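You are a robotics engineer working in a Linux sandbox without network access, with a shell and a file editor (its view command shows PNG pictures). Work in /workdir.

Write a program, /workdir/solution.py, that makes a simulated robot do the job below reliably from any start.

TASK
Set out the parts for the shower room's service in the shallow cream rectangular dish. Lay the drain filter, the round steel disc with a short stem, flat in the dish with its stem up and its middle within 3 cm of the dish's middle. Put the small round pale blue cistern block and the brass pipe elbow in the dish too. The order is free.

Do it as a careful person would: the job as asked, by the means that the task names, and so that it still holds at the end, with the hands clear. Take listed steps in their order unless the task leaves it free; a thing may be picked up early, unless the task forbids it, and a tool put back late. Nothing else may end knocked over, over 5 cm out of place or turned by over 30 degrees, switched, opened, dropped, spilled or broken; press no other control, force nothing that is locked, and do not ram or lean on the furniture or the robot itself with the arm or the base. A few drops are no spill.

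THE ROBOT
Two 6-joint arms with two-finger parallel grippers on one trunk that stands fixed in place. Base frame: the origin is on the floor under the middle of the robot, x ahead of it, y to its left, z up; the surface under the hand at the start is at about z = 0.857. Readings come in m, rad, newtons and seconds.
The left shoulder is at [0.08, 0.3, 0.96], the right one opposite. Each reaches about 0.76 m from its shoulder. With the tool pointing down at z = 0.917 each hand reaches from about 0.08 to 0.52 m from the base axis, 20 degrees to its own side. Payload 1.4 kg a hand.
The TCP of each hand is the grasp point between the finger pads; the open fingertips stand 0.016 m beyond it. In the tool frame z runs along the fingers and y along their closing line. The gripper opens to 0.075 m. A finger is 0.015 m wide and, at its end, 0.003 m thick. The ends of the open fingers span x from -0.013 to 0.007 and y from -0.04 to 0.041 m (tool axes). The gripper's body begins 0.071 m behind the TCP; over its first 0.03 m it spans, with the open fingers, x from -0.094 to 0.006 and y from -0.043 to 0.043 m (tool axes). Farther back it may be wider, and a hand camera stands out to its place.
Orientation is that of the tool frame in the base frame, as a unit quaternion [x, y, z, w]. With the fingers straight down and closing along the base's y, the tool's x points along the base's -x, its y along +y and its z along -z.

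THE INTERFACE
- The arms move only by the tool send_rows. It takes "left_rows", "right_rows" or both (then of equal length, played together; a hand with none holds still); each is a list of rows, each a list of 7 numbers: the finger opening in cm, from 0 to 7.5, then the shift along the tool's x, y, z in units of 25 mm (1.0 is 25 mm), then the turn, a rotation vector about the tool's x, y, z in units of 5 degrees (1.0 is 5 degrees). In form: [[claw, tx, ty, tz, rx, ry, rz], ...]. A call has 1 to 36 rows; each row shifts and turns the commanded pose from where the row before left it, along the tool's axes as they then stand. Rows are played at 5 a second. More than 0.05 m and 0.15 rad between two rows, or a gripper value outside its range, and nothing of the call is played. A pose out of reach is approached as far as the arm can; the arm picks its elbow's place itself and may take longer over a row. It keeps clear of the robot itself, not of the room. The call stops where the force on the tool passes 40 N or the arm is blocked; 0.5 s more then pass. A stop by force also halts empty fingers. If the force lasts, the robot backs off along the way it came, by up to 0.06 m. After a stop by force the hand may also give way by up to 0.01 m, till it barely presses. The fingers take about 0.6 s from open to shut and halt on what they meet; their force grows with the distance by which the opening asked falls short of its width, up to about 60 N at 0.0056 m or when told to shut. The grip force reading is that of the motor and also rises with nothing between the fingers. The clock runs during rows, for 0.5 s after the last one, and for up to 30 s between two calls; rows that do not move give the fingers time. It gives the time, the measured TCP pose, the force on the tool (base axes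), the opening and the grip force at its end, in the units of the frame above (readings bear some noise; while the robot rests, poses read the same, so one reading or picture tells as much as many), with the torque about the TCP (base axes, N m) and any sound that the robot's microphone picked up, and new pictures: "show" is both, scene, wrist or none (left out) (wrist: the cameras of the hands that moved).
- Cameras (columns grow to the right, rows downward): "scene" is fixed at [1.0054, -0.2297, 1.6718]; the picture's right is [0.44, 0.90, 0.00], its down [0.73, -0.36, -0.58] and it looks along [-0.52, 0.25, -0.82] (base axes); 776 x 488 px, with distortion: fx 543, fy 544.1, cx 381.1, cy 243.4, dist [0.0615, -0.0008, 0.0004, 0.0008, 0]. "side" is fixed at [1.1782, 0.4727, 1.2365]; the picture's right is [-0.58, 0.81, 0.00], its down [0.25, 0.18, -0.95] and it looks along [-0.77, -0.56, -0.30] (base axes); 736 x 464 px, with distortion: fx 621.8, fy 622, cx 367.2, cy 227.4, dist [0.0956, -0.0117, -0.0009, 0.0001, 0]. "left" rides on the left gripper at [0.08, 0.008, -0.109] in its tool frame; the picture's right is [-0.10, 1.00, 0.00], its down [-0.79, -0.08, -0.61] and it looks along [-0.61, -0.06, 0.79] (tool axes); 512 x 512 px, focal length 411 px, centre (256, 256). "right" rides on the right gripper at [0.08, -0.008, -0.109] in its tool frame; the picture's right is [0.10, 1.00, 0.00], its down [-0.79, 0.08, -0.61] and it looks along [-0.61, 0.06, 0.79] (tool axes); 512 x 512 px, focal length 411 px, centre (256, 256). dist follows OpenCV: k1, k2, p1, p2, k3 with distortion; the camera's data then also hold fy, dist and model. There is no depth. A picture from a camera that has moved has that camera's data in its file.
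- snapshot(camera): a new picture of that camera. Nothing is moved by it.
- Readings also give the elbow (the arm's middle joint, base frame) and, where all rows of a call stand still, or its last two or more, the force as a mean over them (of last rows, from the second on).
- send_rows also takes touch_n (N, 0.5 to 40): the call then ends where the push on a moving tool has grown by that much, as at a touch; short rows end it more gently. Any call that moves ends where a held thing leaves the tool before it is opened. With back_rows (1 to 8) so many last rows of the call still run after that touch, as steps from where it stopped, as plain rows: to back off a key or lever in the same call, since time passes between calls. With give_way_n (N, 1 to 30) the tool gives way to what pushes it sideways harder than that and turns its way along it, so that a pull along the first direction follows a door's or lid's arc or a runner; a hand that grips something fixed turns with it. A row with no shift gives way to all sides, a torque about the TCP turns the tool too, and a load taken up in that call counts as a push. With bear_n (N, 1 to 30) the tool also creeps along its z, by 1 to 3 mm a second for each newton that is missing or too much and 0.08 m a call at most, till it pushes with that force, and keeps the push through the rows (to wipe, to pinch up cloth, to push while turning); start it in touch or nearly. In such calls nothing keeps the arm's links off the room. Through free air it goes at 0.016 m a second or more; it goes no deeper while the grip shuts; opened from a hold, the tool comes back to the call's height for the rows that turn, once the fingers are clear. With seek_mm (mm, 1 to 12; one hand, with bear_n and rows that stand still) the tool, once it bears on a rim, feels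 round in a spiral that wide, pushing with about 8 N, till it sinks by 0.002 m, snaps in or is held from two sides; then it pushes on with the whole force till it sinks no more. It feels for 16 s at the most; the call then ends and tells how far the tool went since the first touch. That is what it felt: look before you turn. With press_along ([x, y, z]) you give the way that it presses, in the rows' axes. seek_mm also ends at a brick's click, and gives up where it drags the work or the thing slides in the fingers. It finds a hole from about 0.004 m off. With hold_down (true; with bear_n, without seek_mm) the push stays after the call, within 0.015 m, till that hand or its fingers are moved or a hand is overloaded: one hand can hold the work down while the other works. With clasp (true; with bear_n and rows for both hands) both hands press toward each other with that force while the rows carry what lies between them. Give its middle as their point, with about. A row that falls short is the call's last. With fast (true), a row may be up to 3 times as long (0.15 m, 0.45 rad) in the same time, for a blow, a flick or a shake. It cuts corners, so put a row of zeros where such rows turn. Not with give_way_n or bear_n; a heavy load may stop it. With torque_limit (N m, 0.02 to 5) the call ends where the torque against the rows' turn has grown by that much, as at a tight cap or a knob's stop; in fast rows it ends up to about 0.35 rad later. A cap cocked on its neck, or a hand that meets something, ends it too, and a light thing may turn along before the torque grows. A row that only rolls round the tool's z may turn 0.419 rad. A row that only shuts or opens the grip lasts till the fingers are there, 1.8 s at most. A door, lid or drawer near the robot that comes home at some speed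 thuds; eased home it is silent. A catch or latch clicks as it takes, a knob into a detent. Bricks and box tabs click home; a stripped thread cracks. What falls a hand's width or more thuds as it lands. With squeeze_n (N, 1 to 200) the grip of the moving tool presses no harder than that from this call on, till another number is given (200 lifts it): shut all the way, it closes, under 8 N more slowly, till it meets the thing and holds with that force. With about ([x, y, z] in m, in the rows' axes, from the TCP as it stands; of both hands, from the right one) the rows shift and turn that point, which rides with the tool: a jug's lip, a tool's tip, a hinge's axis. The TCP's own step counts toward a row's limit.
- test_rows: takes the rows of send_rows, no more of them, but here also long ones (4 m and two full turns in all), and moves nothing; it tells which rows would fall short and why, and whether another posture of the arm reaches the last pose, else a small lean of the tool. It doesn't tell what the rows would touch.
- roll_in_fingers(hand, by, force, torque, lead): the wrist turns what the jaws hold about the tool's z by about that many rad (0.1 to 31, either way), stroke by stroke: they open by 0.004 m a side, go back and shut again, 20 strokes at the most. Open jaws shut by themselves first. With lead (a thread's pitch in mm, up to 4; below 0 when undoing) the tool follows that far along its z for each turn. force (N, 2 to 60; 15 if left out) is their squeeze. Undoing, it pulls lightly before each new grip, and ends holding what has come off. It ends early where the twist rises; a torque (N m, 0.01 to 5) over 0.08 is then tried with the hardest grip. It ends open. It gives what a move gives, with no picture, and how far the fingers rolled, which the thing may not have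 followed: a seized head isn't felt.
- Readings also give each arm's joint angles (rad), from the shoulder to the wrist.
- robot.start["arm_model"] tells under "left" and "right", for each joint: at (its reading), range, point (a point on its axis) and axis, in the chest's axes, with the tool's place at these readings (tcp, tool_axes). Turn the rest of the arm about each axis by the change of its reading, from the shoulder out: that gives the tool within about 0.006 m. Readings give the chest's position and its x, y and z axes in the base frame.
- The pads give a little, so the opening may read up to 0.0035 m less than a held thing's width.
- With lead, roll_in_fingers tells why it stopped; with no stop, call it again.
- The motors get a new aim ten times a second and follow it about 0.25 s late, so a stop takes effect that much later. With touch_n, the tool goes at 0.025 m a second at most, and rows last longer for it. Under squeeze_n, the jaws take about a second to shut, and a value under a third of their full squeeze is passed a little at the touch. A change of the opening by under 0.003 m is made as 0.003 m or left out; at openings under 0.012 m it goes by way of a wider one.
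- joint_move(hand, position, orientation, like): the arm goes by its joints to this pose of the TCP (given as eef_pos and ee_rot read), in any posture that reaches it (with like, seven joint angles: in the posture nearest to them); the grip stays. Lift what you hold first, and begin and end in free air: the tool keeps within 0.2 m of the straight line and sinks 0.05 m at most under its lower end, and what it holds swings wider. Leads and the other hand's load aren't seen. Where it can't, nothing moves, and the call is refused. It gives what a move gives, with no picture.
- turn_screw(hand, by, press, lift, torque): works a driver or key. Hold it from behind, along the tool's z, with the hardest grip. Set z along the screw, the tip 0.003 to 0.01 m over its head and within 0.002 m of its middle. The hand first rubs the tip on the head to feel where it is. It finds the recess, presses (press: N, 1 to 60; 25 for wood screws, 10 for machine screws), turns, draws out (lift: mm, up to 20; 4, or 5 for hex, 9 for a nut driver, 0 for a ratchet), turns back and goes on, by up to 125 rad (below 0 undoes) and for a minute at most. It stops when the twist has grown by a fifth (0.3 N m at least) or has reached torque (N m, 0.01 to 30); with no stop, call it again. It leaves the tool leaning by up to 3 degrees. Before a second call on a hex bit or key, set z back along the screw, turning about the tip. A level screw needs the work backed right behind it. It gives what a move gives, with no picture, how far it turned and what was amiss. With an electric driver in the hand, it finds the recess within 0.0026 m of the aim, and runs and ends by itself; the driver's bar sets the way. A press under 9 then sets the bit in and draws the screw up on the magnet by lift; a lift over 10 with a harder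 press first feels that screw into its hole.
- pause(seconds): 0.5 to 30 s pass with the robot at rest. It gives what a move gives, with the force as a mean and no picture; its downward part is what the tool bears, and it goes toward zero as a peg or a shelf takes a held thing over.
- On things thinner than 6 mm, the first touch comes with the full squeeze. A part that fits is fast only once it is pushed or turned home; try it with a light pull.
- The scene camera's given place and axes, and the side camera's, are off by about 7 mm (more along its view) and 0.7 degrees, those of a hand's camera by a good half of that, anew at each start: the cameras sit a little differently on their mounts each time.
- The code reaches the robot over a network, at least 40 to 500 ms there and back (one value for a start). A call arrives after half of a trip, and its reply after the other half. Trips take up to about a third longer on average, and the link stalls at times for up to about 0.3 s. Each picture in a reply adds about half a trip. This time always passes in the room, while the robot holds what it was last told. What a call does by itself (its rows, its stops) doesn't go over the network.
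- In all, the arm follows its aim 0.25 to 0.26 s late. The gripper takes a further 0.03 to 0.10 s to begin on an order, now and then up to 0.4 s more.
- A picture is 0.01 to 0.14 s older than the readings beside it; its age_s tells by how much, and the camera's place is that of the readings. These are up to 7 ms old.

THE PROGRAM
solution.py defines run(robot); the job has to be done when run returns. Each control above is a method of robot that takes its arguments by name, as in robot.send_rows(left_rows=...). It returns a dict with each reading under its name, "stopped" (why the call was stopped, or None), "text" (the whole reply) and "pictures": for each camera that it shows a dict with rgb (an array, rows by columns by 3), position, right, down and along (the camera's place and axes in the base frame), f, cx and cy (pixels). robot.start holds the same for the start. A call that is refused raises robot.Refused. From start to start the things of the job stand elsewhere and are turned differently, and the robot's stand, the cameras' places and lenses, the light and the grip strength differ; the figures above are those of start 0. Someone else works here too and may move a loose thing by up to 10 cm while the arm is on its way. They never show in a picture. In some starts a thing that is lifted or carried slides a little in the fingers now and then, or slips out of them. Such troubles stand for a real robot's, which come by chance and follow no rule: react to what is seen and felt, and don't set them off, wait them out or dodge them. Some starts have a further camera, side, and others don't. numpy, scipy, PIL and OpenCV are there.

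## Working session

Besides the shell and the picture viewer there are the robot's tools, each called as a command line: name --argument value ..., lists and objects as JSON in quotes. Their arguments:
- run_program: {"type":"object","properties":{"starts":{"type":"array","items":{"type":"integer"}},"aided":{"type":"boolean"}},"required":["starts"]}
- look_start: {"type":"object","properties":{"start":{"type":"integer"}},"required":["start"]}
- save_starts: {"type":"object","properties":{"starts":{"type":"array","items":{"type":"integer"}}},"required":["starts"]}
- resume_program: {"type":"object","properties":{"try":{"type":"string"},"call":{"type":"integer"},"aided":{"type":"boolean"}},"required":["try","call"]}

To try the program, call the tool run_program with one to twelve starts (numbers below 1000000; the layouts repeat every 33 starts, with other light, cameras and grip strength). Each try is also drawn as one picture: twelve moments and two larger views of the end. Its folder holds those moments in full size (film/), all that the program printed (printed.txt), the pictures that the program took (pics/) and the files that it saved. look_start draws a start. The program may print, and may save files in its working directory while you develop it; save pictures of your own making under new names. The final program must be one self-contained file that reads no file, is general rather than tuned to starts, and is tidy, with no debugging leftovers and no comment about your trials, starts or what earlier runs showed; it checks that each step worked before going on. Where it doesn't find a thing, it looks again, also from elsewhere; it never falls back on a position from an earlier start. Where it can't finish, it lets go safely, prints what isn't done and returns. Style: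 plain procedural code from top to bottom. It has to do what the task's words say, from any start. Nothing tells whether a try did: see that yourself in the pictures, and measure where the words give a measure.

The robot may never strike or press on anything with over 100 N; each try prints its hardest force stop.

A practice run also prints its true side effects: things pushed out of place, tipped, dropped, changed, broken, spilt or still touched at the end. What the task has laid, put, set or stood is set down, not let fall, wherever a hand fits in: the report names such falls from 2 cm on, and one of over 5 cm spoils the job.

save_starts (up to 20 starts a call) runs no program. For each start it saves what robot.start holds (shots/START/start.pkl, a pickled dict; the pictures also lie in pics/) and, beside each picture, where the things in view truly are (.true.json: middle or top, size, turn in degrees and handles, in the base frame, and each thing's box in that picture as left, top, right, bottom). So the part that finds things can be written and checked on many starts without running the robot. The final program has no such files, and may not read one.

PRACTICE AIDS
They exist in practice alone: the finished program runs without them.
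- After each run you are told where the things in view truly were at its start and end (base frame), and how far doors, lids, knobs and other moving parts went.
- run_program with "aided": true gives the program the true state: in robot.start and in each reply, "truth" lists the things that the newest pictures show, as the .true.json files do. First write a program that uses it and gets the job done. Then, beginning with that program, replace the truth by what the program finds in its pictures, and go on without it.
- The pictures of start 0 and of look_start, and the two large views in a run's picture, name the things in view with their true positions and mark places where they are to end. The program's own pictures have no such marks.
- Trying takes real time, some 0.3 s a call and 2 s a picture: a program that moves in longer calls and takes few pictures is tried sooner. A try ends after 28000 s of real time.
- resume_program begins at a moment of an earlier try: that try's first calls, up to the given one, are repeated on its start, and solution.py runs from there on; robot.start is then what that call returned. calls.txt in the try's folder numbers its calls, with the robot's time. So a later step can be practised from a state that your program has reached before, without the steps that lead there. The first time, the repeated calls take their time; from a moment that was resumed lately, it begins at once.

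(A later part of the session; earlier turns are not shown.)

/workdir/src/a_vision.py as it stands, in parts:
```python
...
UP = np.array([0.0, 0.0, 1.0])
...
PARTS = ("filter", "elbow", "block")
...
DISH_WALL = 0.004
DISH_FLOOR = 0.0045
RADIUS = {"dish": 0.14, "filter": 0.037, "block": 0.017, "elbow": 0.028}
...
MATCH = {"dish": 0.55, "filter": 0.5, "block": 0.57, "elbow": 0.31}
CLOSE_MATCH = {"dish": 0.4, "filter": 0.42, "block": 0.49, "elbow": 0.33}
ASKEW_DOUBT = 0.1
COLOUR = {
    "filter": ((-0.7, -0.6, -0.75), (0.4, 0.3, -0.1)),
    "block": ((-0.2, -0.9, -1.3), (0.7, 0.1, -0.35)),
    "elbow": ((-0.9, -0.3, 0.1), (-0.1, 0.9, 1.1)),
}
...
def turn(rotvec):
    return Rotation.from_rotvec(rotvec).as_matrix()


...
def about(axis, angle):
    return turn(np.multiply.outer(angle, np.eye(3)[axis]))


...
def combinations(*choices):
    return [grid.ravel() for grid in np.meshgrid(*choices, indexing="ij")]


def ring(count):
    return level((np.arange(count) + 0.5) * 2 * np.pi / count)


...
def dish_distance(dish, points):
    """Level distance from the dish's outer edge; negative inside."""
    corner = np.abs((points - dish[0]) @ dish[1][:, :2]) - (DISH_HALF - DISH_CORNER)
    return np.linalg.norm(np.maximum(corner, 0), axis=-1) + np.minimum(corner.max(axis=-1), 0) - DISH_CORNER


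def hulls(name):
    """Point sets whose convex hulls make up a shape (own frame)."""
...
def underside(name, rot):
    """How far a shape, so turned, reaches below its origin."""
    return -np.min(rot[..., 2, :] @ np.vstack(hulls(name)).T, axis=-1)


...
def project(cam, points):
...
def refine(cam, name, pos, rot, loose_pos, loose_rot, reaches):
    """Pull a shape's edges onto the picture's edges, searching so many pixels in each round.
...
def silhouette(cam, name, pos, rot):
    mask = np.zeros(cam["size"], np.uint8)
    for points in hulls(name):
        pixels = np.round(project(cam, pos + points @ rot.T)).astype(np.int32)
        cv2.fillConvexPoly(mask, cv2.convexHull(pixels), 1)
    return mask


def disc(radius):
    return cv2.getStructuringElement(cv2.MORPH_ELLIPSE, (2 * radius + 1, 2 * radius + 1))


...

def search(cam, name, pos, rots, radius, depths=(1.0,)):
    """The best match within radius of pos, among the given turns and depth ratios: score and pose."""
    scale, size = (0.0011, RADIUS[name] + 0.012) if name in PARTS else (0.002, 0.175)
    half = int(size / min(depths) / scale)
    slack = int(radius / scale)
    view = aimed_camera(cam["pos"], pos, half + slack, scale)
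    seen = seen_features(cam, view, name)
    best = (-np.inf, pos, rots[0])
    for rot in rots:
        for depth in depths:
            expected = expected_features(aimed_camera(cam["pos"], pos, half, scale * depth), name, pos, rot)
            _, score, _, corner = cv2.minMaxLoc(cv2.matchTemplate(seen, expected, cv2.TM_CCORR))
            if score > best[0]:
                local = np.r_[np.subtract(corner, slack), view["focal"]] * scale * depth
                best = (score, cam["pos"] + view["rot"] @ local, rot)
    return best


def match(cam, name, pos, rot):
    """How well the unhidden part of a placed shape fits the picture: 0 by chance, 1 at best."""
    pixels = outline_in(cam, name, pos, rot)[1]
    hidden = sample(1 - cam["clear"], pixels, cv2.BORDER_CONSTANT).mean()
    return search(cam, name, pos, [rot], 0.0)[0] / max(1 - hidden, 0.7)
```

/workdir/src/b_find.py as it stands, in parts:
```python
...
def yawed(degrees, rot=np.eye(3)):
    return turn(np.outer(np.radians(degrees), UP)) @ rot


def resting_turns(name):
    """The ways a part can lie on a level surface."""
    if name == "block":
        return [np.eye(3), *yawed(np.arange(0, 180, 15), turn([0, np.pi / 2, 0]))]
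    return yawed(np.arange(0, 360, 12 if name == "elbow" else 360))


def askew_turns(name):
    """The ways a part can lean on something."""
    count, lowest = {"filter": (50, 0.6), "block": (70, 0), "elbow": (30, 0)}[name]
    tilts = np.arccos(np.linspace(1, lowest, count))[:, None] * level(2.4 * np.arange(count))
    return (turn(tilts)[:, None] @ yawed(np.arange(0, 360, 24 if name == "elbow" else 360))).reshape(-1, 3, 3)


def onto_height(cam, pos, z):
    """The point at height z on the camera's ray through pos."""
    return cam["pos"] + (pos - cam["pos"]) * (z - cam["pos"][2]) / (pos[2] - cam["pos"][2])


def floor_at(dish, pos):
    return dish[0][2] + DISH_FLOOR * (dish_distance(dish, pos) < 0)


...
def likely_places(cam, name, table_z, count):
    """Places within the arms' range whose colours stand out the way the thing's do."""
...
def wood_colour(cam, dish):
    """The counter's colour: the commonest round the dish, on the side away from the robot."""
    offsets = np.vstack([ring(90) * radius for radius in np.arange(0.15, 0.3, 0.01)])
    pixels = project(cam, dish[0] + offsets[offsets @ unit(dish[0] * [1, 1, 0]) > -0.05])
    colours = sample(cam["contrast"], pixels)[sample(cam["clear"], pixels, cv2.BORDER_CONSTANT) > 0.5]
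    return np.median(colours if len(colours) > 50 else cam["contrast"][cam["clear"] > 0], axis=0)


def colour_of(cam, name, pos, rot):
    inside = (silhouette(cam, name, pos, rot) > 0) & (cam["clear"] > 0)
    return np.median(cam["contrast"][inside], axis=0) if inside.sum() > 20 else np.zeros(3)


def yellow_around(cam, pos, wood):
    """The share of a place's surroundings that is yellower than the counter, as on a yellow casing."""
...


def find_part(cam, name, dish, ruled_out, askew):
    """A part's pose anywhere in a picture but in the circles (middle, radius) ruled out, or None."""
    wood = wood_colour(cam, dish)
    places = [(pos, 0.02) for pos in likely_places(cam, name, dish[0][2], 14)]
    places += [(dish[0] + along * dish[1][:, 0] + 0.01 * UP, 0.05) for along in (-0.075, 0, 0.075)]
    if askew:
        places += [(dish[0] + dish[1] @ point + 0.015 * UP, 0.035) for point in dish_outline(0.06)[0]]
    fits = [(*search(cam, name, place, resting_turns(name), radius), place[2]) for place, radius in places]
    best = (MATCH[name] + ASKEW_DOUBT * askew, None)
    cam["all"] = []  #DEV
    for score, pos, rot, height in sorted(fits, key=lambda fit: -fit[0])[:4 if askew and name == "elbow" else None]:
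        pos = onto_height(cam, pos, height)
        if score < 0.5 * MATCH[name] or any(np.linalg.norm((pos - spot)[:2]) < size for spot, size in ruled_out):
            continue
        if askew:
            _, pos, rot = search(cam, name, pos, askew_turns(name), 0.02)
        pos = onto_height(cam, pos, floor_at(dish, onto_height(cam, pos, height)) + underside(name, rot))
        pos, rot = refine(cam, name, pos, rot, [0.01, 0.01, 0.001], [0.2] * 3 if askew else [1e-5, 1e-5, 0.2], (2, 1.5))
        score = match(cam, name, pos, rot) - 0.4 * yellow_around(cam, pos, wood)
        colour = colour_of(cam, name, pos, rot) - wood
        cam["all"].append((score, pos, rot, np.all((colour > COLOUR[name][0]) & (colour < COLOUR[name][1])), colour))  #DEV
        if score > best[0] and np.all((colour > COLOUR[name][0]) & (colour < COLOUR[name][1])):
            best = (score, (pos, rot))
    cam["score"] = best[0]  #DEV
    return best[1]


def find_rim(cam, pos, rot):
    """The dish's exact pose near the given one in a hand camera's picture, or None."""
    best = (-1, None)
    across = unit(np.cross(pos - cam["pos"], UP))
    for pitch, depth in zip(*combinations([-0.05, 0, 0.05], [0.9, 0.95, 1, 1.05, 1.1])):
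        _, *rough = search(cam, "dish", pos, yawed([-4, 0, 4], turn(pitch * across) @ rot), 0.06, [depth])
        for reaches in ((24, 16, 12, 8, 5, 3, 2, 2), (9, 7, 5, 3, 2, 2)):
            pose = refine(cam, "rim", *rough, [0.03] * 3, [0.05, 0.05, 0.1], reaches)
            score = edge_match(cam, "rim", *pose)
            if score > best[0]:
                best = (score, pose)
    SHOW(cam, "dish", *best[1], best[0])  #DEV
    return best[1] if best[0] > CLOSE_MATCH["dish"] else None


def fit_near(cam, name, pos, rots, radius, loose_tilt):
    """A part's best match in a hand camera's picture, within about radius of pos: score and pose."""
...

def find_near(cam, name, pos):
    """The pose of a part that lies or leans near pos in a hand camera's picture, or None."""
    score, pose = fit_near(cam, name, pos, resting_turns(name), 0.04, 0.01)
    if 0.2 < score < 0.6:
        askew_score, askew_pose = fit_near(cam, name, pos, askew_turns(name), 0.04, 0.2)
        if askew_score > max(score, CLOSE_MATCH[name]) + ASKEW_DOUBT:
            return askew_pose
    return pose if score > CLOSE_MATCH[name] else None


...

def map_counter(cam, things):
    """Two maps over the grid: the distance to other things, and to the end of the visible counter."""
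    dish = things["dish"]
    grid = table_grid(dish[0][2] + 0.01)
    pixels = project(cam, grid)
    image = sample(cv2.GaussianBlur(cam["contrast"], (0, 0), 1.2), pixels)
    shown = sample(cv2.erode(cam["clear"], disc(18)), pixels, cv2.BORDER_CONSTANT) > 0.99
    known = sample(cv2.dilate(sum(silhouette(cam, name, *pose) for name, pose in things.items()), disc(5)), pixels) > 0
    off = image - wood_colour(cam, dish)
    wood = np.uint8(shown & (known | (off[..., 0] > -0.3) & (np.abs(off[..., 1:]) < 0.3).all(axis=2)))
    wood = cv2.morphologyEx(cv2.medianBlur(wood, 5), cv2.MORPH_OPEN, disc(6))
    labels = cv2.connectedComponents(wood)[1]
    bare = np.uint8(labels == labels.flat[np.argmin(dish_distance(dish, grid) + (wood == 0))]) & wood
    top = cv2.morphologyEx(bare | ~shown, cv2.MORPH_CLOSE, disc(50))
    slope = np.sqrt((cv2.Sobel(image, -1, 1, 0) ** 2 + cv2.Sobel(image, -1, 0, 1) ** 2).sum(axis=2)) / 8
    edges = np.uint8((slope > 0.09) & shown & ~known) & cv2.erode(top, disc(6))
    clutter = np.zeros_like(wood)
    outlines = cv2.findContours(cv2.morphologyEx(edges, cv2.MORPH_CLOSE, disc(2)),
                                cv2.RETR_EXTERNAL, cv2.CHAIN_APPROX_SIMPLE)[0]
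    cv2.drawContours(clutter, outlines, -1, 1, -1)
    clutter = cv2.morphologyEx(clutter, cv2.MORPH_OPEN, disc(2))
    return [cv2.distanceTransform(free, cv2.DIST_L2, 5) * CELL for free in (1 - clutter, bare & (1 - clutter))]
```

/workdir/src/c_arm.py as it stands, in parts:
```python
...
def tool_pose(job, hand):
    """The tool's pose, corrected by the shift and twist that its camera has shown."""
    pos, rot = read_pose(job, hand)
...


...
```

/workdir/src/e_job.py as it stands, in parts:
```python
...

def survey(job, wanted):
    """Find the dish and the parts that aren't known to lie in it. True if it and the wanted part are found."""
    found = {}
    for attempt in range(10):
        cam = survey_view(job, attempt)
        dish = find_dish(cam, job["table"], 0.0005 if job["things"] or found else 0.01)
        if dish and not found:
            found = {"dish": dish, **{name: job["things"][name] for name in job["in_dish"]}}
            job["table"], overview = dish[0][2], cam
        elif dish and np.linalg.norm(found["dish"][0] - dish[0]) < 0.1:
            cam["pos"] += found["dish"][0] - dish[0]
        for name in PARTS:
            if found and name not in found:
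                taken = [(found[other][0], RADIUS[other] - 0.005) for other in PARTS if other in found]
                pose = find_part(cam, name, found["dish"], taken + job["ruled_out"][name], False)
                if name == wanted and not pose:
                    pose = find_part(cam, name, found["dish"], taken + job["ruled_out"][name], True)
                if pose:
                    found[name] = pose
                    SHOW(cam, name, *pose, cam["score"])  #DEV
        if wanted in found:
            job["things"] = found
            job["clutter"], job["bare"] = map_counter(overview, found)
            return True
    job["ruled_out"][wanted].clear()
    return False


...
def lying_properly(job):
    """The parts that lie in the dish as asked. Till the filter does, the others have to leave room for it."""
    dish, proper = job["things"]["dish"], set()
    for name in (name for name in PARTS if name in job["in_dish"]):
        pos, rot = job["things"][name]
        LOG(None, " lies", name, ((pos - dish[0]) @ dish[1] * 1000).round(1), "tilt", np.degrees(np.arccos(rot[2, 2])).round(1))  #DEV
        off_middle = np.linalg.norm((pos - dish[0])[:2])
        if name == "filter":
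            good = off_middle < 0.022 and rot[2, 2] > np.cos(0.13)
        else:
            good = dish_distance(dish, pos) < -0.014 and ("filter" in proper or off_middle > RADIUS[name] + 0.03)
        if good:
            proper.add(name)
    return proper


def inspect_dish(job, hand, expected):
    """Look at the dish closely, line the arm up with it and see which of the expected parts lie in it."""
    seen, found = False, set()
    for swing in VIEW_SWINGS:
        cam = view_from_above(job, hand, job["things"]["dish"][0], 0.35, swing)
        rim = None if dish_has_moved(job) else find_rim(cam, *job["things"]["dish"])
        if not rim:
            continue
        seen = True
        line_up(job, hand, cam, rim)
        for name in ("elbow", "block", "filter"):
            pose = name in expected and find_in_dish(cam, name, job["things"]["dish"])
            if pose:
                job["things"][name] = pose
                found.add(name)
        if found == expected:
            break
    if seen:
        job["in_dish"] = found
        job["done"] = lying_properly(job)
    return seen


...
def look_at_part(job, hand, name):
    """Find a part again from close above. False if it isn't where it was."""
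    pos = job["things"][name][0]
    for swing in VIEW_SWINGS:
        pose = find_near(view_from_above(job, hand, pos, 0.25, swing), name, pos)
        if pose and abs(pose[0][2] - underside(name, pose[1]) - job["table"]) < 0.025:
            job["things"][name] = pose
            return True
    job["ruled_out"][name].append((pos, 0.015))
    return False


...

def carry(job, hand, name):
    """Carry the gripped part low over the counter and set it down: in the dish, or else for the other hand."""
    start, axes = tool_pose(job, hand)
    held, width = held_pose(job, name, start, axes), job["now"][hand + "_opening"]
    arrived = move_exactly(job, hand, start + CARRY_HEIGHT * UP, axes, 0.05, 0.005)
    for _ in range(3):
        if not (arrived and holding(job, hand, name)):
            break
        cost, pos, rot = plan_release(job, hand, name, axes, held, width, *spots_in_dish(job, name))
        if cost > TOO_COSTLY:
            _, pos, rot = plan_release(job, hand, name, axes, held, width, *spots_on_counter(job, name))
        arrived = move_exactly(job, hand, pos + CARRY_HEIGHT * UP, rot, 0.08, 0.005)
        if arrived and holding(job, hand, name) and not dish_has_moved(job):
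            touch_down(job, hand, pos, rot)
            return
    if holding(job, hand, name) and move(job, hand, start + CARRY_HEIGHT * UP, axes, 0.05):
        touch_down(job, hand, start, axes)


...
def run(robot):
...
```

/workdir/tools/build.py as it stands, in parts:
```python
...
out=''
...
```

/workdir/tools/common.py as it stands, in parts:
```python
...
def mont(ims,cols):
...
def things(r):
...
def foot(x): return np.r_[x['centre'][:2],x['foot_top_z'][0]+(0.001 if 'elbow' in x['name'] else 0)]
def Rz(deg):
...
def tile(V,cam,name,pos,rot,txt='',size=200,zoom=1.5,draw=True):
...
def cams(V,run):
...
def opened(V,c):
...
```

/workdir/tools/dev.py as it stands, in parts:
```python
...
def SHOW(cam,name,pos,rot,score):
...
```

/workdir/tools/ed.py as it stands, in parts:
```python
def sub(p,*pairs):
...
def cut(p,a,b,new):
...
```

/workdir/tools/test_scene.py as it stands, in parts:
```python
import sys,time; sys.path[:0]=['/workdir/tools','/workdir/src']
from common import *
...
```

View /workdir/view/a.png

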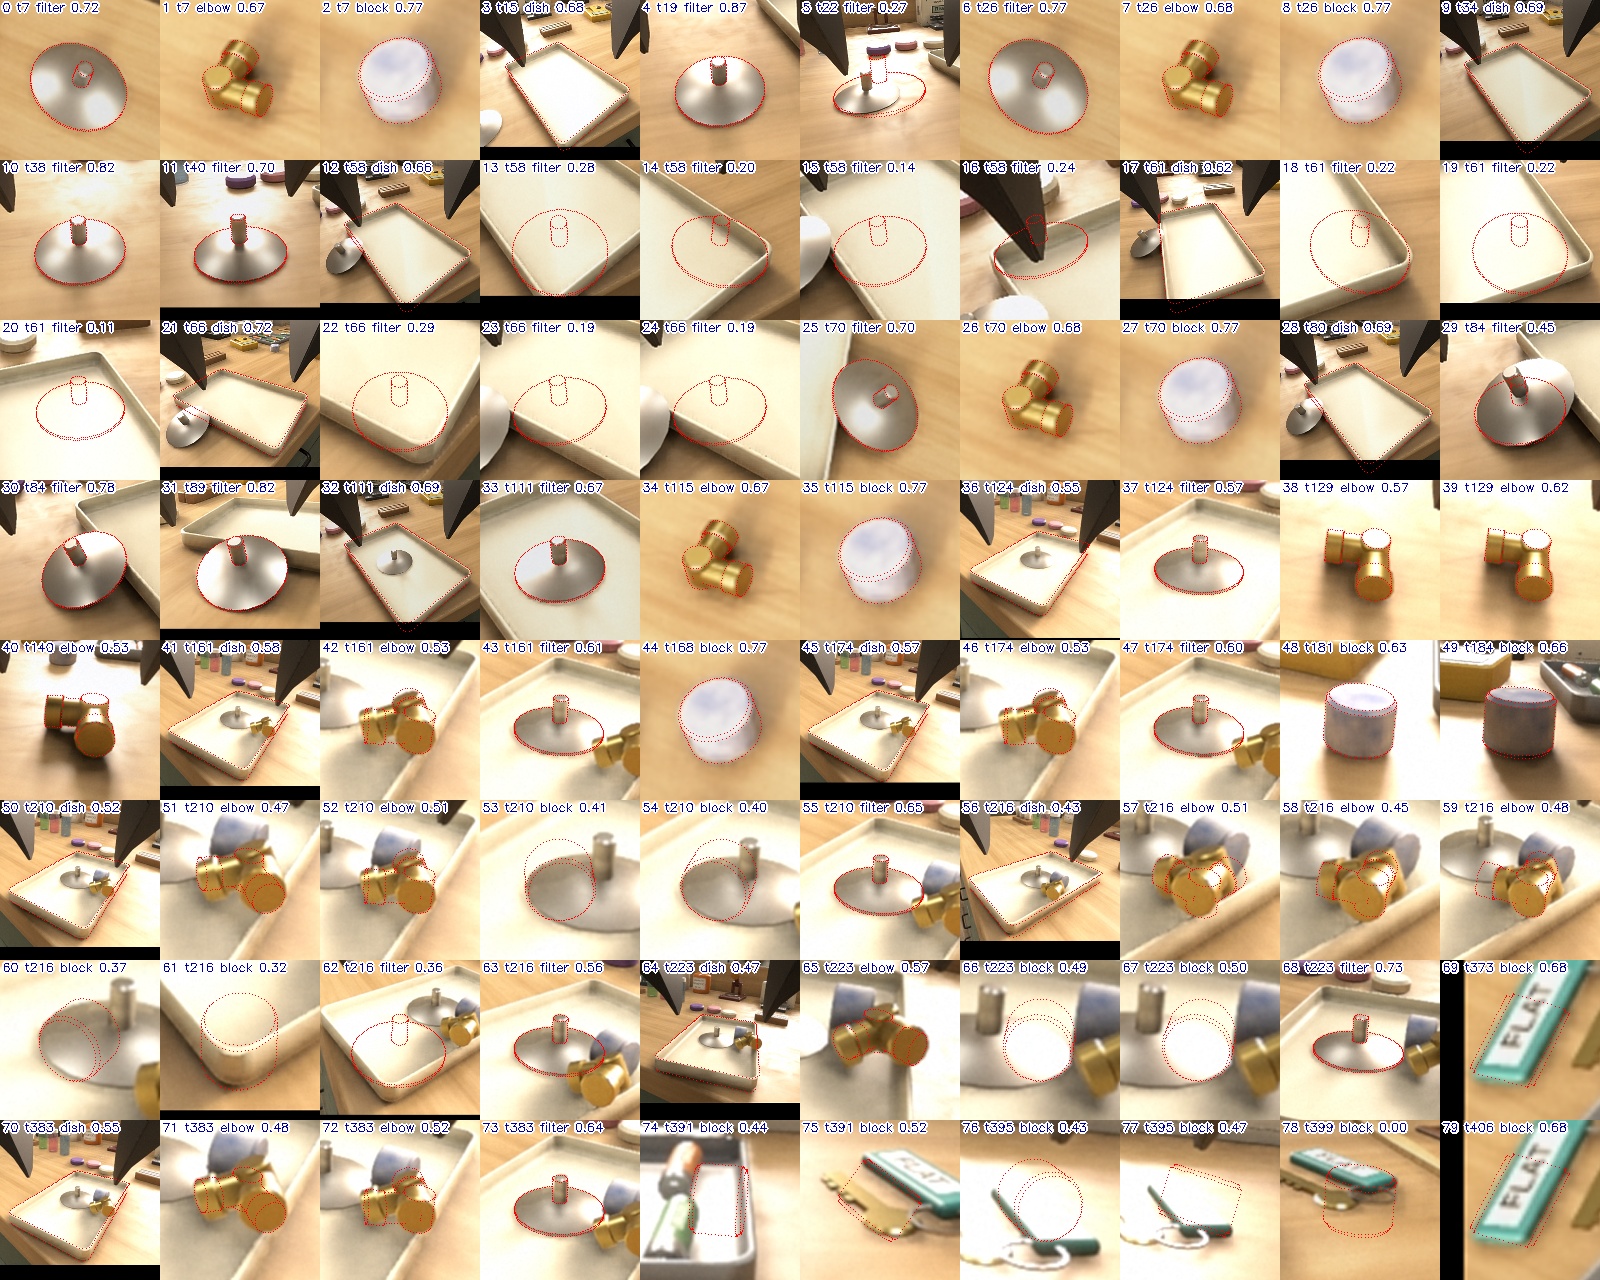

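```bash
cd /workdir && export OMP_NUM_THREADS=1 OPENBLAS_NUM_THREADS=1 && cp -r src /tmp/src_ctx3 && cat tools/ed.py tools/test_scene.py && cat > /tmp/e1.py <<'E'
import sys; sys.path.insert(0,'/workdir/tools')
from ed import *
sub('/workdir/src/a_vision.py',
('''def search(cam, name, pos, rots, radius, depths=(1.0,)):
    """The best match within radius of pos, among the given turns and depth ratios: score and pose."""''',
'''def search(cam, name, pos, rots, radius, depths=(1.0,), ruled_out=()):
    """The best match within radius of pos, among the given turns and depth ratios: score and pose.

    ruled_out lists level circles (middle, radius) in which the thing can't be."""'''),
('''    best = (-np.inf, pos, rots[0])
''','''    allowed = np.ones((2 * slack + 1, 2 * slack + 1), np.uint8)
    for middle, extent in ruled_out:
        circle = project(view, np.r_[middle[:2], pos[2]] + extent * ring(20)) - half
        cv2.fillConvexPoly(allowed, np.round(circle).astype(np.int32), 0)
    best = (-np.inf, pos, rots[0])
'''),
('cv2.minMaxLoc(cv2.matchTemplate(seen, expected, cv2.TM_CCORR))','cv2.minMaxLoc(allowed * cv2.matchTemplate(seen, expected, cv2.TM_CCORR))'))
sub('/workdir/src/b_find.py',
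('''    if name == "block":
        return [np.eye(3), *yawed(np.arange(0, 180, 15), turn([0, np.pi / 2, 0]))]
    return yawed(np.arange(0, 360, 12 if name == "elbow" else 360))
''','''    on_side = about(1, -np.pi / 2)
    if name == "elbow":
        return [*yawed(np.arange(0, 360, 12)), *yawed(np.arange(0, 360, 18), on_side)]
    return [np.eye(3), *yawed(np.arange(0, 180, 15), on_side)] if name == "block" else [np.eye(3)]
'''))
cut('/workdir/src/b_find.py','def find_part(','def find_rim(','''def find_part(cam, name, dish, ruled_out):
    """A part's pose anywhere in a picture but in the circles ruled out, or None."""
    wood = wood_colour(cam, dish)
    places = [(pos, 0.02) for pos in likely_places(cam, name, dish[0][2], 14)]
    places += [(dish[0] + along * dish[1][:, 0] + 0.01 * UP, 0.05) for along in (-0.075, 0, 0.075)]
    best = (MATCH[name], None)
    cam["all"] = []  #DEV
    for place, radius in places:
        score, pos, rot = search(cam, name, place, resting_turns(name), radius, ruled_out=ruled_out)
        if score < 0.5 * MATCH[name]:
            continue
        pos = onto_height(cam, pos, floor_at(dish, onto_height(cam, pos, place[2])) + underside(name, rot))
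        pos, rot = refine(cam, name, pos, rot, [0.01, 0.01, 0.001], [1e-5, 1e-5, 0.2], (2, 1.5))
        score = match(cam, name, pos, rot) - 0.4 * yellow_around(cam, pos, wood)
        colour = colour_of(cam, name, pos, rot) - wood
        cam["all"].append((score, pos, rot, np.all((colour > COLOUR[name][0]) & (colour < COLOUR[name][1])), colour))  #DEV
        if score > best[0] and np.all((colour > COLOUR[name][0]) & (colour < COLOUR[name][1])):
            best = (score, (pos, rot))
    cam["score"] = best[0]  #DEV
    return best[1]


''')
cut('/workdir/src/b_find.py','def find_near(','def map_counter(','''def find_near(cam, name, pos, radius):
    """The pose of a part that lies or leans within radius of pos in a hand camera's picture, or None."""
    score, pose = fit_near(cam, name, pos, resting_turns(name), radius, 0.01)
    if 0.15 < score < 0.6:
        askew_score, askew_pose = fit_near(cam, name, pos, askew_turns(name), radius, 0.2)
        if askew_score > max(score, CLOSE_MATCH[name]) + ASKEW_DOUBT:
            return askew_pose
    return pose if score > CLOSE_MATCH[name] else None


def find_in_dish(cam, name, dish, ruled_out):
    """A part's pose in the dish in a hand camera's picture, or None."""
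    x, y = combinations([-0.08, -0.027, 0.027, 0.08], [-0.03, 0.03])
    floor = dish[0][2] + DISH_FLOOR
    places = dish[0] + np.c_[x, y] @ dish[1].T[:2] + (DISH_FLOOR + underside(name, np.eye(3))) * UP
    fits = [search(cam, name, place, resting_turns(name), 0.035, ruled_out=ruled_out) for place in places]
    for _, pos, rot in sorted(fits, key=lambda fit: -fit[0])[:4]:
        pos = onto_height(cam, pos, floor + underside(name, rot))
        if dish_distance(dish, pos) > 0:
            continue
        score, (pos, rot) = fit_near(cam, name, pos, [rot], 0.01, 0.1 if name == "filter" else 0.01)
        if score > CLOSE_MATCH[name] and abs(pos[2] - underside(name, rot) - floor) < 0.012:
            if dish_distance(dish, pos) > -RADIUS[name] - DISH_WALL:
                pos, rot = find_near(cam, name, pos, 0.01) or (pos, rot)
            return onto_height(cam, pos, floor + underside(name, rot)), rot
    return None


''')
sub('/workdir/src/e_job.py',
('''def survey(job, wanted):''','''def taken_by(poses):
    """The circles that the parts among these things take up."""
    return [(poses[name][0], RADIUS[name] - 0.005) for name in PARTS if name in poses]


def survey(job, wanted):'''),
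('''                taken = [(found[other][0], RADIUS[other] - 0.005) for other in PARTS if other in found]
                pose = find_part(cam, name, found["dish"], taken + job["ruled_out"][name], False)
                if name == wanted and not pose:
                    pose = find_part(cam, name, found["dish"], taken + job["ruled_out"][name], True)
                if pose:
                    found[name] = pose
                    SHOW(cam, name, *pose, cam["score"])  #DEV
''','''                pose = find_part(cam, name, found["dish"], taken_by(found) + job["ruled_out"][name])
                if pose or name in job["things"]:
                    found[name] = pose or job["things"][name]
                    SHOW(cam, name, *found[name], cam["score"] if pose else -1)  #DEV
'''),
('''        for name in ("elbow", "block", "filter"):
            pose = name in expected and find_in_dish(cam, name, job["things"]["dish"])
            if pose:
                job["things"][name] = pose
                found.add(name)
''','''        poses = parts_in_dish(cam, job["things"]["dish"], expected)
        job["things"].update(poses)
        found.update(poses)
'''),
('''def inspect_dish(''','''def parts_in_dish(cam, dish, expected):
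    """The poses of the expected parts that show in the dish. The filter gets a second try, the others blanked."""
    poses = {}
    for name in ("elbow", "filter", "block", "filter"):
        pose = name in expected - set(poses) and find_in_dish(cam, name, dish, taken_by(poses))
        if pose:
            poses[name] = pose
        if pose and name != "filter":
            cam["clear"] *= 1 - cv2.dilate(silhouette(cam, name, *pose), disc(3))
    return poses


def inspect_dish('''),
('''swing), name, pos)
''','''swing), name, pos, 0.055)
'''),
('''    job["ruled_out"][name].append((pos, 0.015))
''','''    del job["things"][name]
    job["in_dish"].discard(name)
    job["ruled_out"][name].append((pos, 0.015))
'''),
('''        carry(job, hand, name)
    let_go''','''        carry(job, hand, name)
        things[name] = np.r_[tool_pose(job, hand)[0][:2], job["table"] + underside(name, np.eye(3))], np.eye(3)
    let_go'''),
('''            good = dish_distance(dish, pos) < -0.014 and ("filter" in proper or off_middle > RADIUS[name] + 0.03)
''','''            on_rim = dish_distance(dish, pos + np.vstack(hulls(name)) @ rot.T).max() > 0.002
            good = not on_rim and ("filter" in proper or off_middle > RADIUS[name] + 0.03)
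'''))
E
python3 /tmp/e1.py && python3 tools/build.py
```

```text
def sub(p,*pairs):
    s=open(p).read()
    for a,b in pairs:
        assert s.count(a)==1,(p,a,s.count(a)); s=s.replace(a,b)
    open(p,'w').write(s)
def cut(p,a,b,new):
    s=open(p).read(); i=s.index(a); j=s.index(b,i) if b else len(s); open(p,'w').write(s[:i]+new+s[j:])
import sys,time; sys.path[:0]=['/workdir/tools','/workdir/src']
from common import *
import c_arm as V
from multiprocessing import Pool
np.set_printoptions(suppress=True,linewidth=200)
def one(s):
    cv2.setNumThreads(1)
    d,T,t=load(s); out=[]
    c=V.camera_of(d['pictures']['scene'])
    for h in V.SHOULDER: V.hide_arm(c,h,*V.read_pose({'now':d},h))
    dish=V.find_dish(c,.857,.01); th={'dish':dish}; e0=V.onto_height(c,dish[0],foot(T['dish'])[2])-foot(T['dish'])
    out.append((s,'dish',True,c['score'],np.zeros(3),dish[0]-foot(T['dish']),True,None))
    for n in V.PARTS:
        r=V.find_part(c,n,dish,[(th[o][0],V.RADIUS[o]-.005) for o in V.PARTS if o in th],bool(os.environ.get("ASKEW")))
        if r: th[n]=r
        for sc,p,R,cf,col in c['all']:
            err=V.onto_height(c,p-V.UP*V.underside(n,R),foot(T[n])[2])-foot(T[n])-e0
            out.append((s,n,np.linalg.norm(err[:2])<0.02,sc,col,err,cf,tile(V,c,n,p,R,f'{s} {n} {sc:.2f}\n{np.round(col,2)}',size=160)))
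    cl,inl=V.map_counter(c,th)
    px=V.project(c,V.table_grid(dish[0][2]+.01))
    im=V.sample((c['rgb'][...,::-1]*(0.5+0.5*c['clear'][...,None])).astype(np.uint8),px,cv2.BORDER_CONSTANT); im[cl==0]=(im[cl==0]*.5+[127,0,0]); im[(inl>0)&(inl<.007)]=(0,255,0)
    j=int((dish[0][1]+1.2)/.003); j=np.clip(j,160,640)
    return out,cv2.resize(im[130:434,j-160:j+160],(200,190),interpolation=cv2.INTER_AREA)
if __name__=='__main__':
    S=[int(a) for a in sys.argv[1:]] or starts()
    t=time.time(); RES=Pool(2).map(one,S); O=sum([r[0] for r in RES],[]); print(time.time()-t); ims=[]
    for n in NAMES.values():
        tr=[max([o for o in O if o[0]==s and o[1]==n and o[2]],key=lambda o:o[3],default=None) for s in S]
        print(n,'missing',[s for s,x in zip(S,tr) if x is None],'colour rejected',[x[0] for x in tr if x and not x[6]]); tr=sorted([x for x in tr if x],key=lambda o:o[3])
        fa=sorted([o for o in O if o[1]==n and not o[2] and o[6]],key=lambda o:-o[3])
        print('  true',[(o[0],round(float(o[3]),2)) for o in tr[:6]],np.median([o[3] for o in tr]).round(2),'false',[(o[0],round(float(o[3]),2)) for o in fa[:6]])
        print('  col',np.percentile([o[4] for o in tr],[0,50,100],axis=0).T.round(2).tolist(),'err',(np.std([o[5] for o in tr],0)*1000).round(1),(np.abs([o[5] for o in tr]).max(0)*1000).round(1))
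        if n!='dish': ims+=[o[-1] for o in tr[:4]+fa[:6]]
    cv2.imwrite('view/b.png',mont(ims,10)); cv2.imwrite('view/a.png',mont([r[1] for r in RES][:40],8))
1266 lines
unused: set()
```

```bash
cd /workdir && export OMP_NUM_THREADS=1 OPENBLAS_NUM_THREADS=1 && sed -i 's/,bool(os.environ.get("ASKEW")))/)/' tools/test_scene.py && python3 tools/test_scene.py && cat > tools/test_dish.py <<'E'
import sys,time; sys.path[:0]=['/workdir/tools','/workdir/src']
from common import *
import e_job as V, dev
from multiprocessing import Pool
np.set_printoptions(suppress=True,linewidth=200)
def one(run):
    cv2.setNumThreads(1); out=[]; seen=[]
    try: L=cams(V,run)
    except Exception as e: return out
    for k,(c,name,pos,rot,score) in enumerate(L):
        T=c['truth']
        if name!='dish' or score<.4 or len(T)<4 or c['size'][0]!=512: continue
        key=np.r_[c['pos'],c['rot'][:,2]*.1,*[T[n]['centre'] for n in V.PARTS]]
        if any(np.abs(key-q).max()<.015 for q in seen): continue
        seen.append(key)
        cam=opened(V,c); up=V.turn(np.cross(rot[:,2],V.UP))
        cam['pos'],cam['rot']=pos+up@(cam['pos']-pos),up@cam['rot']; dish=(pos,up@rot)
        t=time.time(); clear=cam['clear'].copy(); P=V.parts_in_dish(cam,dish,set(V.PARTS)); t=time.time()-t; cam['clear']=clear
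        D=(foot(T['dish']),Rz(T['dish']['yaw']))
        for n in V.PARTS:
            tp=np.array(T[n]['centre']); dd=V.dish_distance(D,tp); inside=dd<-0.005
            if n in P:
                err=np.linalg.norm((P[n][0]-pos-(tp-D[0]))[:2]); sc=V.match(cam,n,*P[n])
                rim=V.dish_distance(dish,P[n][0]+np.vstack(V.hulls(n))@P[n][1].T).max()
                tilt=np.degrees(np.arccos(P[n][1][2,2]))
                out.append((run,k,n,'hit' if err<.02 else 'FALSE',sc,err,t,rim,tilt,T[n]['tilt'],tile(V,cam,n,*P[n],f'{run[5:]} {k}\n{sc:.2f} rim{rim*1000:.0f}\ntilt {tilt:.0f}/{T[n]["tilt"]}',size=160,zoom=2)))
            elif inside: out.append((run,k,n,'MISS',0,0,t,0,0,T[n]['tilt'],tile(V,cam,n,pos+tp-D[0],np.eye(3),f'{run[5:]} {k} miss {n}',size=160,zoom=2.5,draw=False)))
            else: out.append((run,k,n,'none',0,0,t,0,0,0,None))
    return out
if __name__=='__main__':
    R=sorted(sum([glob.glob(f'runs/{a}_start*') for a in sys.argv[1:]],[]))
    O=sum(Pool(2).map(one,R,1),[]); ims=[]
    for n in V.PARTS:
        print(n,{k:sum(o[2]==n and o[3]==k for o in O) for k in('hit','MISS','FALSE','none')},'low',np.sort([o[4] for o in O if o[2]==n and o[3]=='hit'])[:6].round(2))
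    print('time',np.percentile([o[6] for o in O],[50,90,100]))
    ims=[o[-1] for o in O if o[3] in('MISS','FALSE') or o[3]=='hit' and (o[7]>-.004 or 8<o[9]<170 or o[8]>6)]
    cv2.imwrite('view/a.png',mont(ims[:60],10)); print(len(ims))
E
timeout 500 python3 tools/test_dish.py 013 014 015
```

```text
139.35364437103271
filter missing [] colour rejected []
  true [(14, 0.61), (5, 0.62), (44, 0.63), (13, 0.63), (4, 0.65), (39, 0.65)] 0.74 false [(16, 0.44), (9, 0.41), (44, 0.41), (48, 0.39), (6, 0.38), (36, 0.38)]
  col [[-0.38, -0.1, 0.15], [-0.4, -0.31, 0.12], [-0.58, -0.48, -0.26]] err [2.8 3.5 0. ] [9.  9.7 0. ]
dish missing [] colour rejected []
  true [(14, 0.69), (9, 0.69), (7, 0.7), (4, 0.7), (44, 0.72), (47, 0.73)] 0.83 false []
  col [[0.0, 0.0, 0.0], [0.0, 0.0, 0.0], [0.0, 0.0, 0.0]] err [ 8.4 10.2  8.6] [23.4 34.9 24.9]
block missing [44] colour rejected []
  true [(16, 0.71), (5, 0.72), (39, 0.72), (38, 0.72), (46, 0.73), (19, 0.74)] 0.78 false [(44, 0.62), (4, 0.57), (4, 0.57), (49, 0.51), (49, 0.51), (46, 0.5)]
  col [[-0.04, 0.16, 0.34], [-0.61, -0.44, 0.0], [-0.9, -0.77, -0.55]] err [3.4 3.4 0. ] [9.4 7.4 0. ]
elbow missing [19, 44] colour rejected []
  true [(11, 0.41), (34, 0.42), (7, 0.43), (45, 0.45), (15, 0.48), (33, 0.55)] 0.63 false [(44, 0.39), (1, 0.28), (7, 0.26), (12, 0.26), (48, 0.25), (33, 0.25)]
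  col [[-0.65, -0.42, -0.3], [0.01, 0.1, 0.58], [0.3, 0.43, 0.69]] err [3.4 4.1 0. ] [ 8.4 10.2  0. ]
filter {'hit': 58, 'MISS': 1, 'FALSE': 0, 'none': 31} low [0.35 0.42 0.44 0.49 0.51 0.51]
elbow {'hit': 30, 'MISS': 0, 'FALSE': 2, 'none': 58} low [0.59 0.6  0.61 0.62 0.64 0.64]
block {'hit': 14, 'MISS': 4, 'FALSE': 0, 'none': 72} low [0.61 0.61 0.64 0.65 0.67 0.68]
time [ 3.61092782  4.39197187 10.73543501]
20
```

View /workdir/view/a.png

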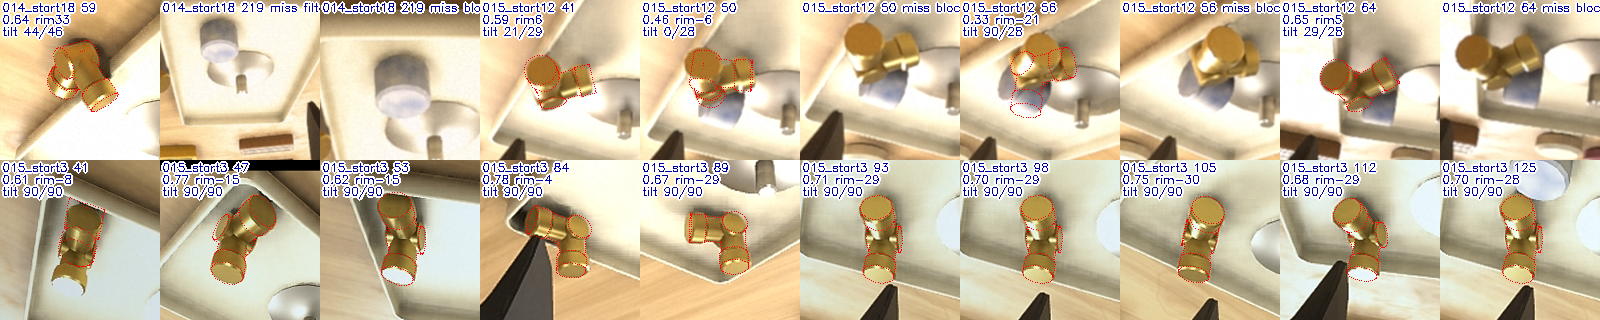

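View /workdir/view/b.png

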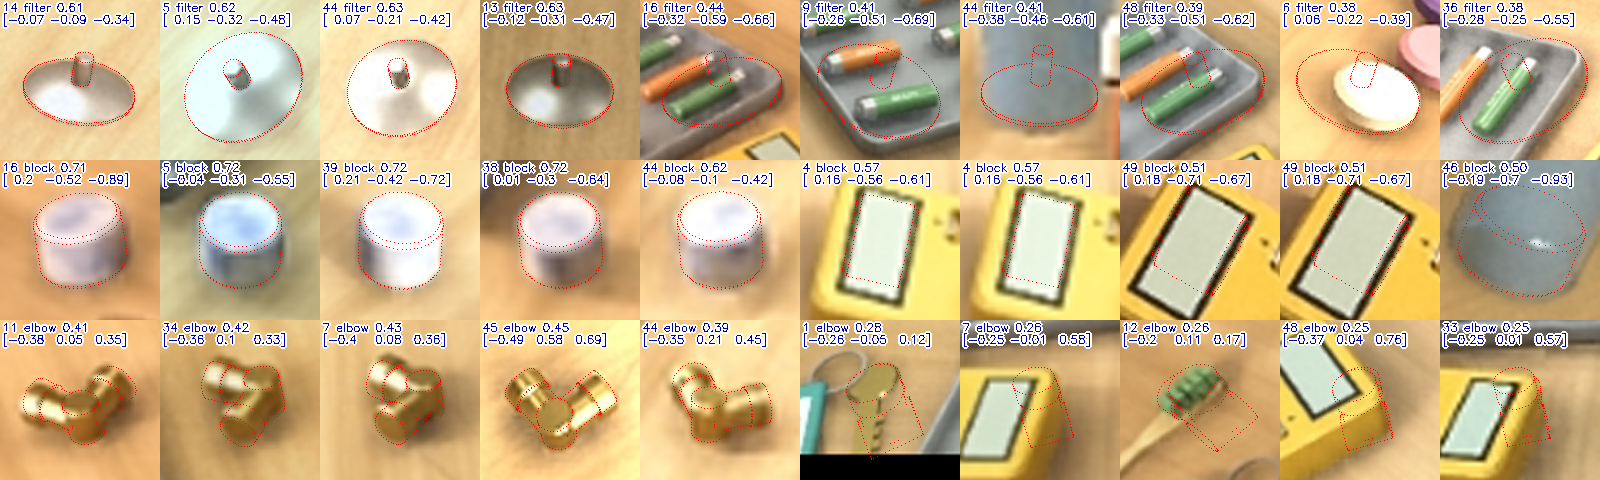

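```bash
cd /workdir && export OMP_NUM_THREADS=1 OPENBLAS_NUM_THREADS=1 && cat > /tmp/t2.py <<'E'
import sys; sys.path[:0]=['/workdir/tools','/workdir/src']
from common import *
import e_job as V
ims=[]
for run in sorted(glob.glob('runs/01[0-5]_start*')):
    try: L=cams(V,run)
    except: continue
    for k,(c,name,pos,rot,score) in enumerate(L):
        if name=='dish' and (score<.52 or (k==219 and '014_start18' in run)):
            cam=opened(V,c); ims.append(tile(V,cam,'dish',pos,rot,f'{run[5:]} {k} {score:.2f} tilt {np.degrees(np.arccos(rot[2,2])):.1f}',size=300,zoom=1.15))
print(len(ims)); cv2.imwrite('view/a.png',mont(ims[:20],5))
E
python3 /tmp/t2.py; grep -n -A12 'see 219 ' runs/014_start18/log.txt
```

```text
18
577:754   see 219 dish [0.619 0.081 0.885] 0.53
578-754  dish left shift [ 44.7   9.2 -14.1] twist [ 5.3  3.  -2.9]
579-754   see 220 elbow [0.632 0.065 0.884] 0.2
580-754   see 221 elbow [0.66  0.094 0.871] 0.16
581-754   see 222 elbow [0.635 0.064 0.883] 0.2
582-754   see 223 elbow [0.695 0.058 0.854] 0.18
583-754   see 224 block [0.537 0.071 0.896] 0.48
584-754   see 225 block [0.563 0.064 0.872] 0.48
585-754   see 226 block [0.649 0.097 0.858] 0.34
586-754   see 227 block [0.654 0.097 0.855] 0.34
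587-754   see 228 filter [0.608 0.085 0.888] 0.29
588-754   see 229 filter [0.562 0.042 0.857] 0.39
589-754   see 230 filter [0.552 0.044 0.858] 0.35
```

View /workdir/view/a.png

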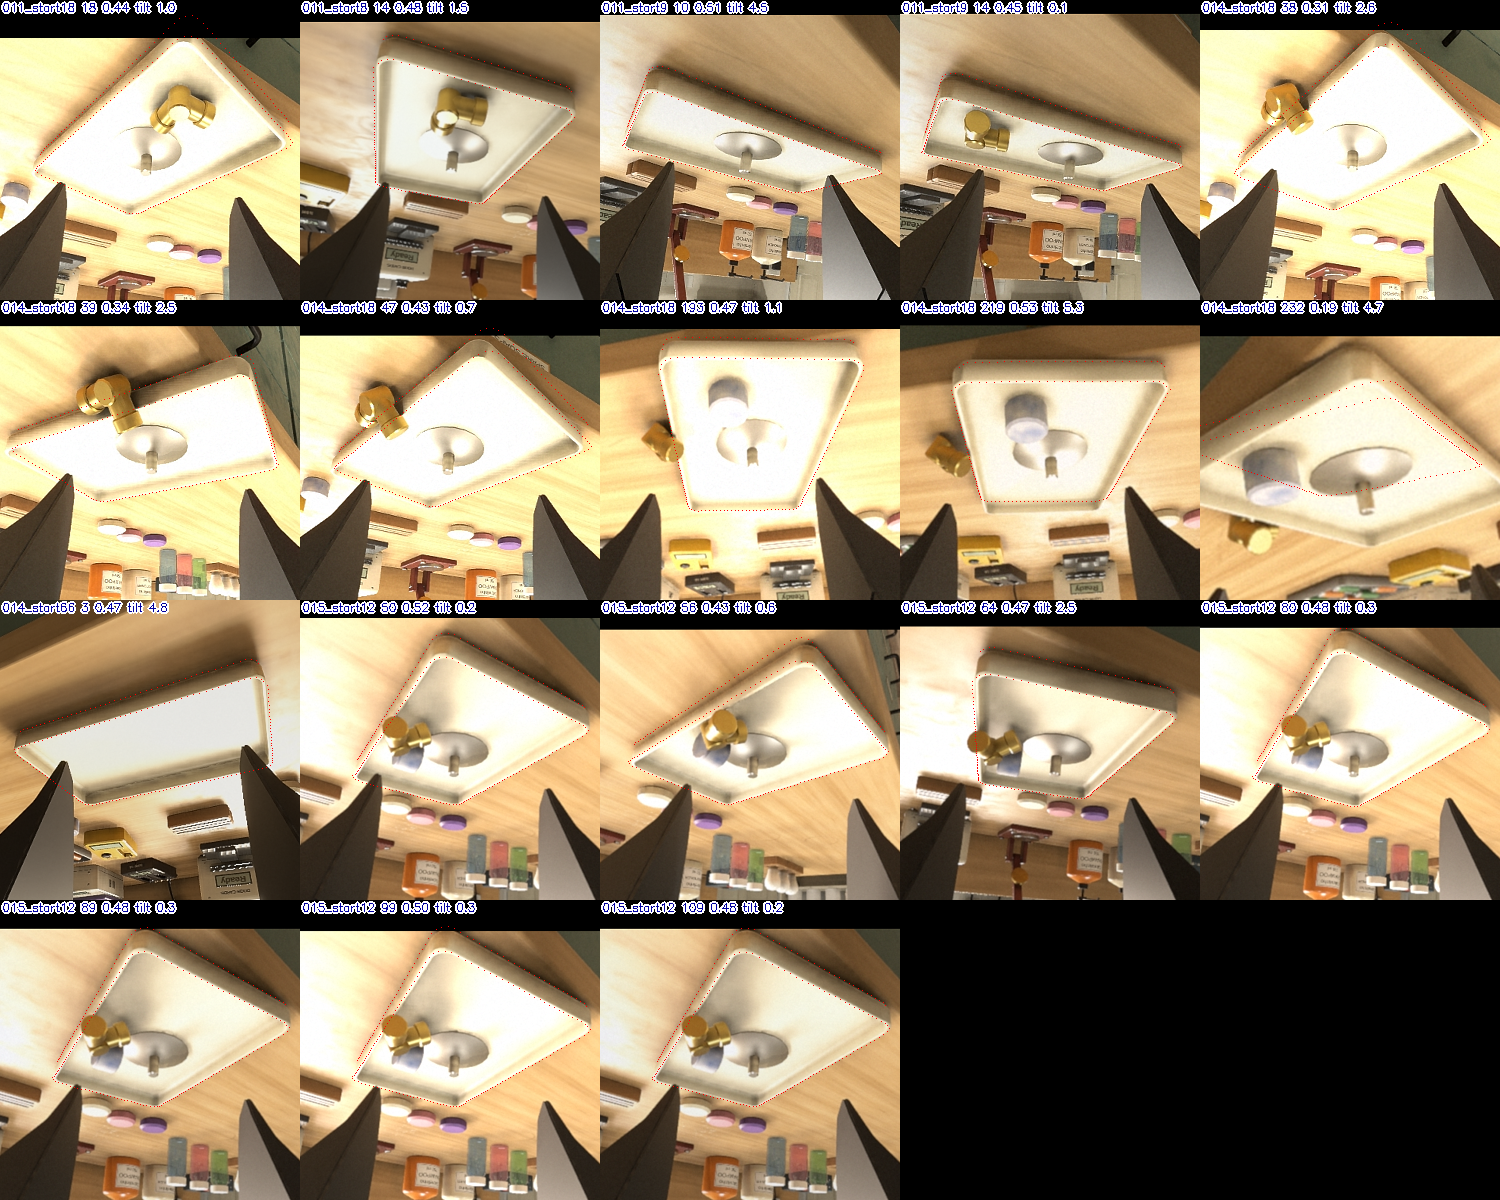

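```bash
cd /workdir && grep -e ' dish ' -e dishcheck -e fetch runs/014_start18/log.txt | sed -n '40,100p'
```

```text
280 fetch block right
290  dishcheck [1. 1. 0.] 0.79 0.79
290   see 53 dish [0.635 0.067 0.866] 0.66
290  dish right shift [27.9  0.8 -0.6] twist [-0.5  0.9  0.5]
318 fetch block right
327  dishcheck [1. 1. 0.] 0.79 0.79
327   see 59 dish [0.626 0.069 0.863] 0.66
327  dish right shift [28.6  1.  -0.7] twist [-0.5  0.7  0.5]
355  dishcheck [1. 1. 0.] 0.71 0.69
368  dishcheck [1. 1. 0.] 0.78 0.75
368   see 63 dish [0.629 0.068 0.863] 0.63
368  dish right shift [26.3  3.3 -0.1] twist [-0.3  0.8  0.4]
374 fetch elbow left
382  dishcheck [1. 1. 0.] 0.77 0.77
382   see 68 dish [0.626 0.069 0.862] 0.66
382  dish left shift [25.8  5.6  2.9] twist [ 0.6 -1.5 -0.3]
396  dishcheck [1. 1. 0.] 0.76 0.76
396   see 73 dish [0.627 0.072 0.863] 0.66
396  dish left shift [24.7  3.6  2.9] twist [ 0.7 -1.8 -0.4]
402  dishcheck [1. 1. 0.] 0.76 0.76
402   see 78 dish [0.627 0.068 0.866] 0.64
402  dish left shift [25.6  7.4  2.2] twist [ 1.3 -1.3 -0.7]
410  dishcheck [1. 1. 0.] 0.75 0.75
410   see 85 dish [0.625 0.07  0.86 ] 0.61
410  dish left shift [24.3  3.9  5.3] twist [-0.  -1.4  0. ]
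418 fetch elbow left
427  dishcheck [1. 1. 0.] 0.77 0.77
427   see 92 dish [0.625 0.07  0.865] 0.65
427  dish left shift [26.1  5.6  3.7] twist [ 0.6 -1.7 -0.2]
441  dishcheck [1. 1. 0.] 0.77 0.77
441   see 97 dish [0.629 0.071 0.865] 0.66
441  dish left shift [24.3  3.7  2.3] twist [ 0.5 -1.4 -0.2]
447  dishcheck [1. 1. 0.] 0.77 0.77
447   see 102 dish [0.626 0.069 0.863] 0.61
447  dish left shift [25.3  7.2  2.9] twist [ 1.3 -1.3 -0.7]
456  dishcheck [1. 1. 0.] 0.75 0.75
456   see 109 dish [0.624 0.071 0.861] 0.69
456  dish left shift [24.6  2.7  4.7] twist [-0.  -1.4  0.1]
463 fetch elbow left
471  dishcheck [1. 1. 0.] 0.77 0.77
471   see 114 dish [0.625 0.069 0.864] 0.67
471  dish left shift [26.   5.5  3.3] twist [ 0.6 -1.7 -0.2]
485  dishcheck [1. 1. 0.] 0.77 0.77
485   see 119 dish [0.628 0.072 0.865] 0.66
485  dish left shift [25.1  3.7  2.3] twist [ 0.7 -1.7 -0.3]
492  dishcheck [1. 1. 0.] 0.77 0.77
492   see 124 dish [0.628 0.068 0.866] 0.63
492  dish left shift [25.4  7.1  1.8] twist [ 1.3 -1.2 -0.6]
499  dishcheck [1. 1. 0.] 0.76 0.76
499   see 131 dish [0.624 0.072 0.859] 0.7
499  dish left shift [24.5  3.   4.8] twist [ 0.  -1.6  0.1]
507 fetch elbow left
514  dishcheck [1. 1. 0.] 0.77 0.77
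514   see 136 dish [0.626 0.069 0.865] 0.67
514  dish left shift [26.1  5.9  3.2] twist [ 0.6 -1.7 -0.1]
528  dishcheck [1. 1. 0.] 0.77 0.77
528   see 141 dish [0.628 0.072 0.865] 0.67
528  dish left shift [25.2  3.8  2.2] twist [ 0.7 -1.6 -0.2]
534  dishcheck [1. 1. 0.] 0.77 0.77
534   see 145 dish [0.628 0.068 0.865] 0.64
534  dish left shift [25.2  8.   2.1] twist [ 1.5 -1.2 -0.6]
```

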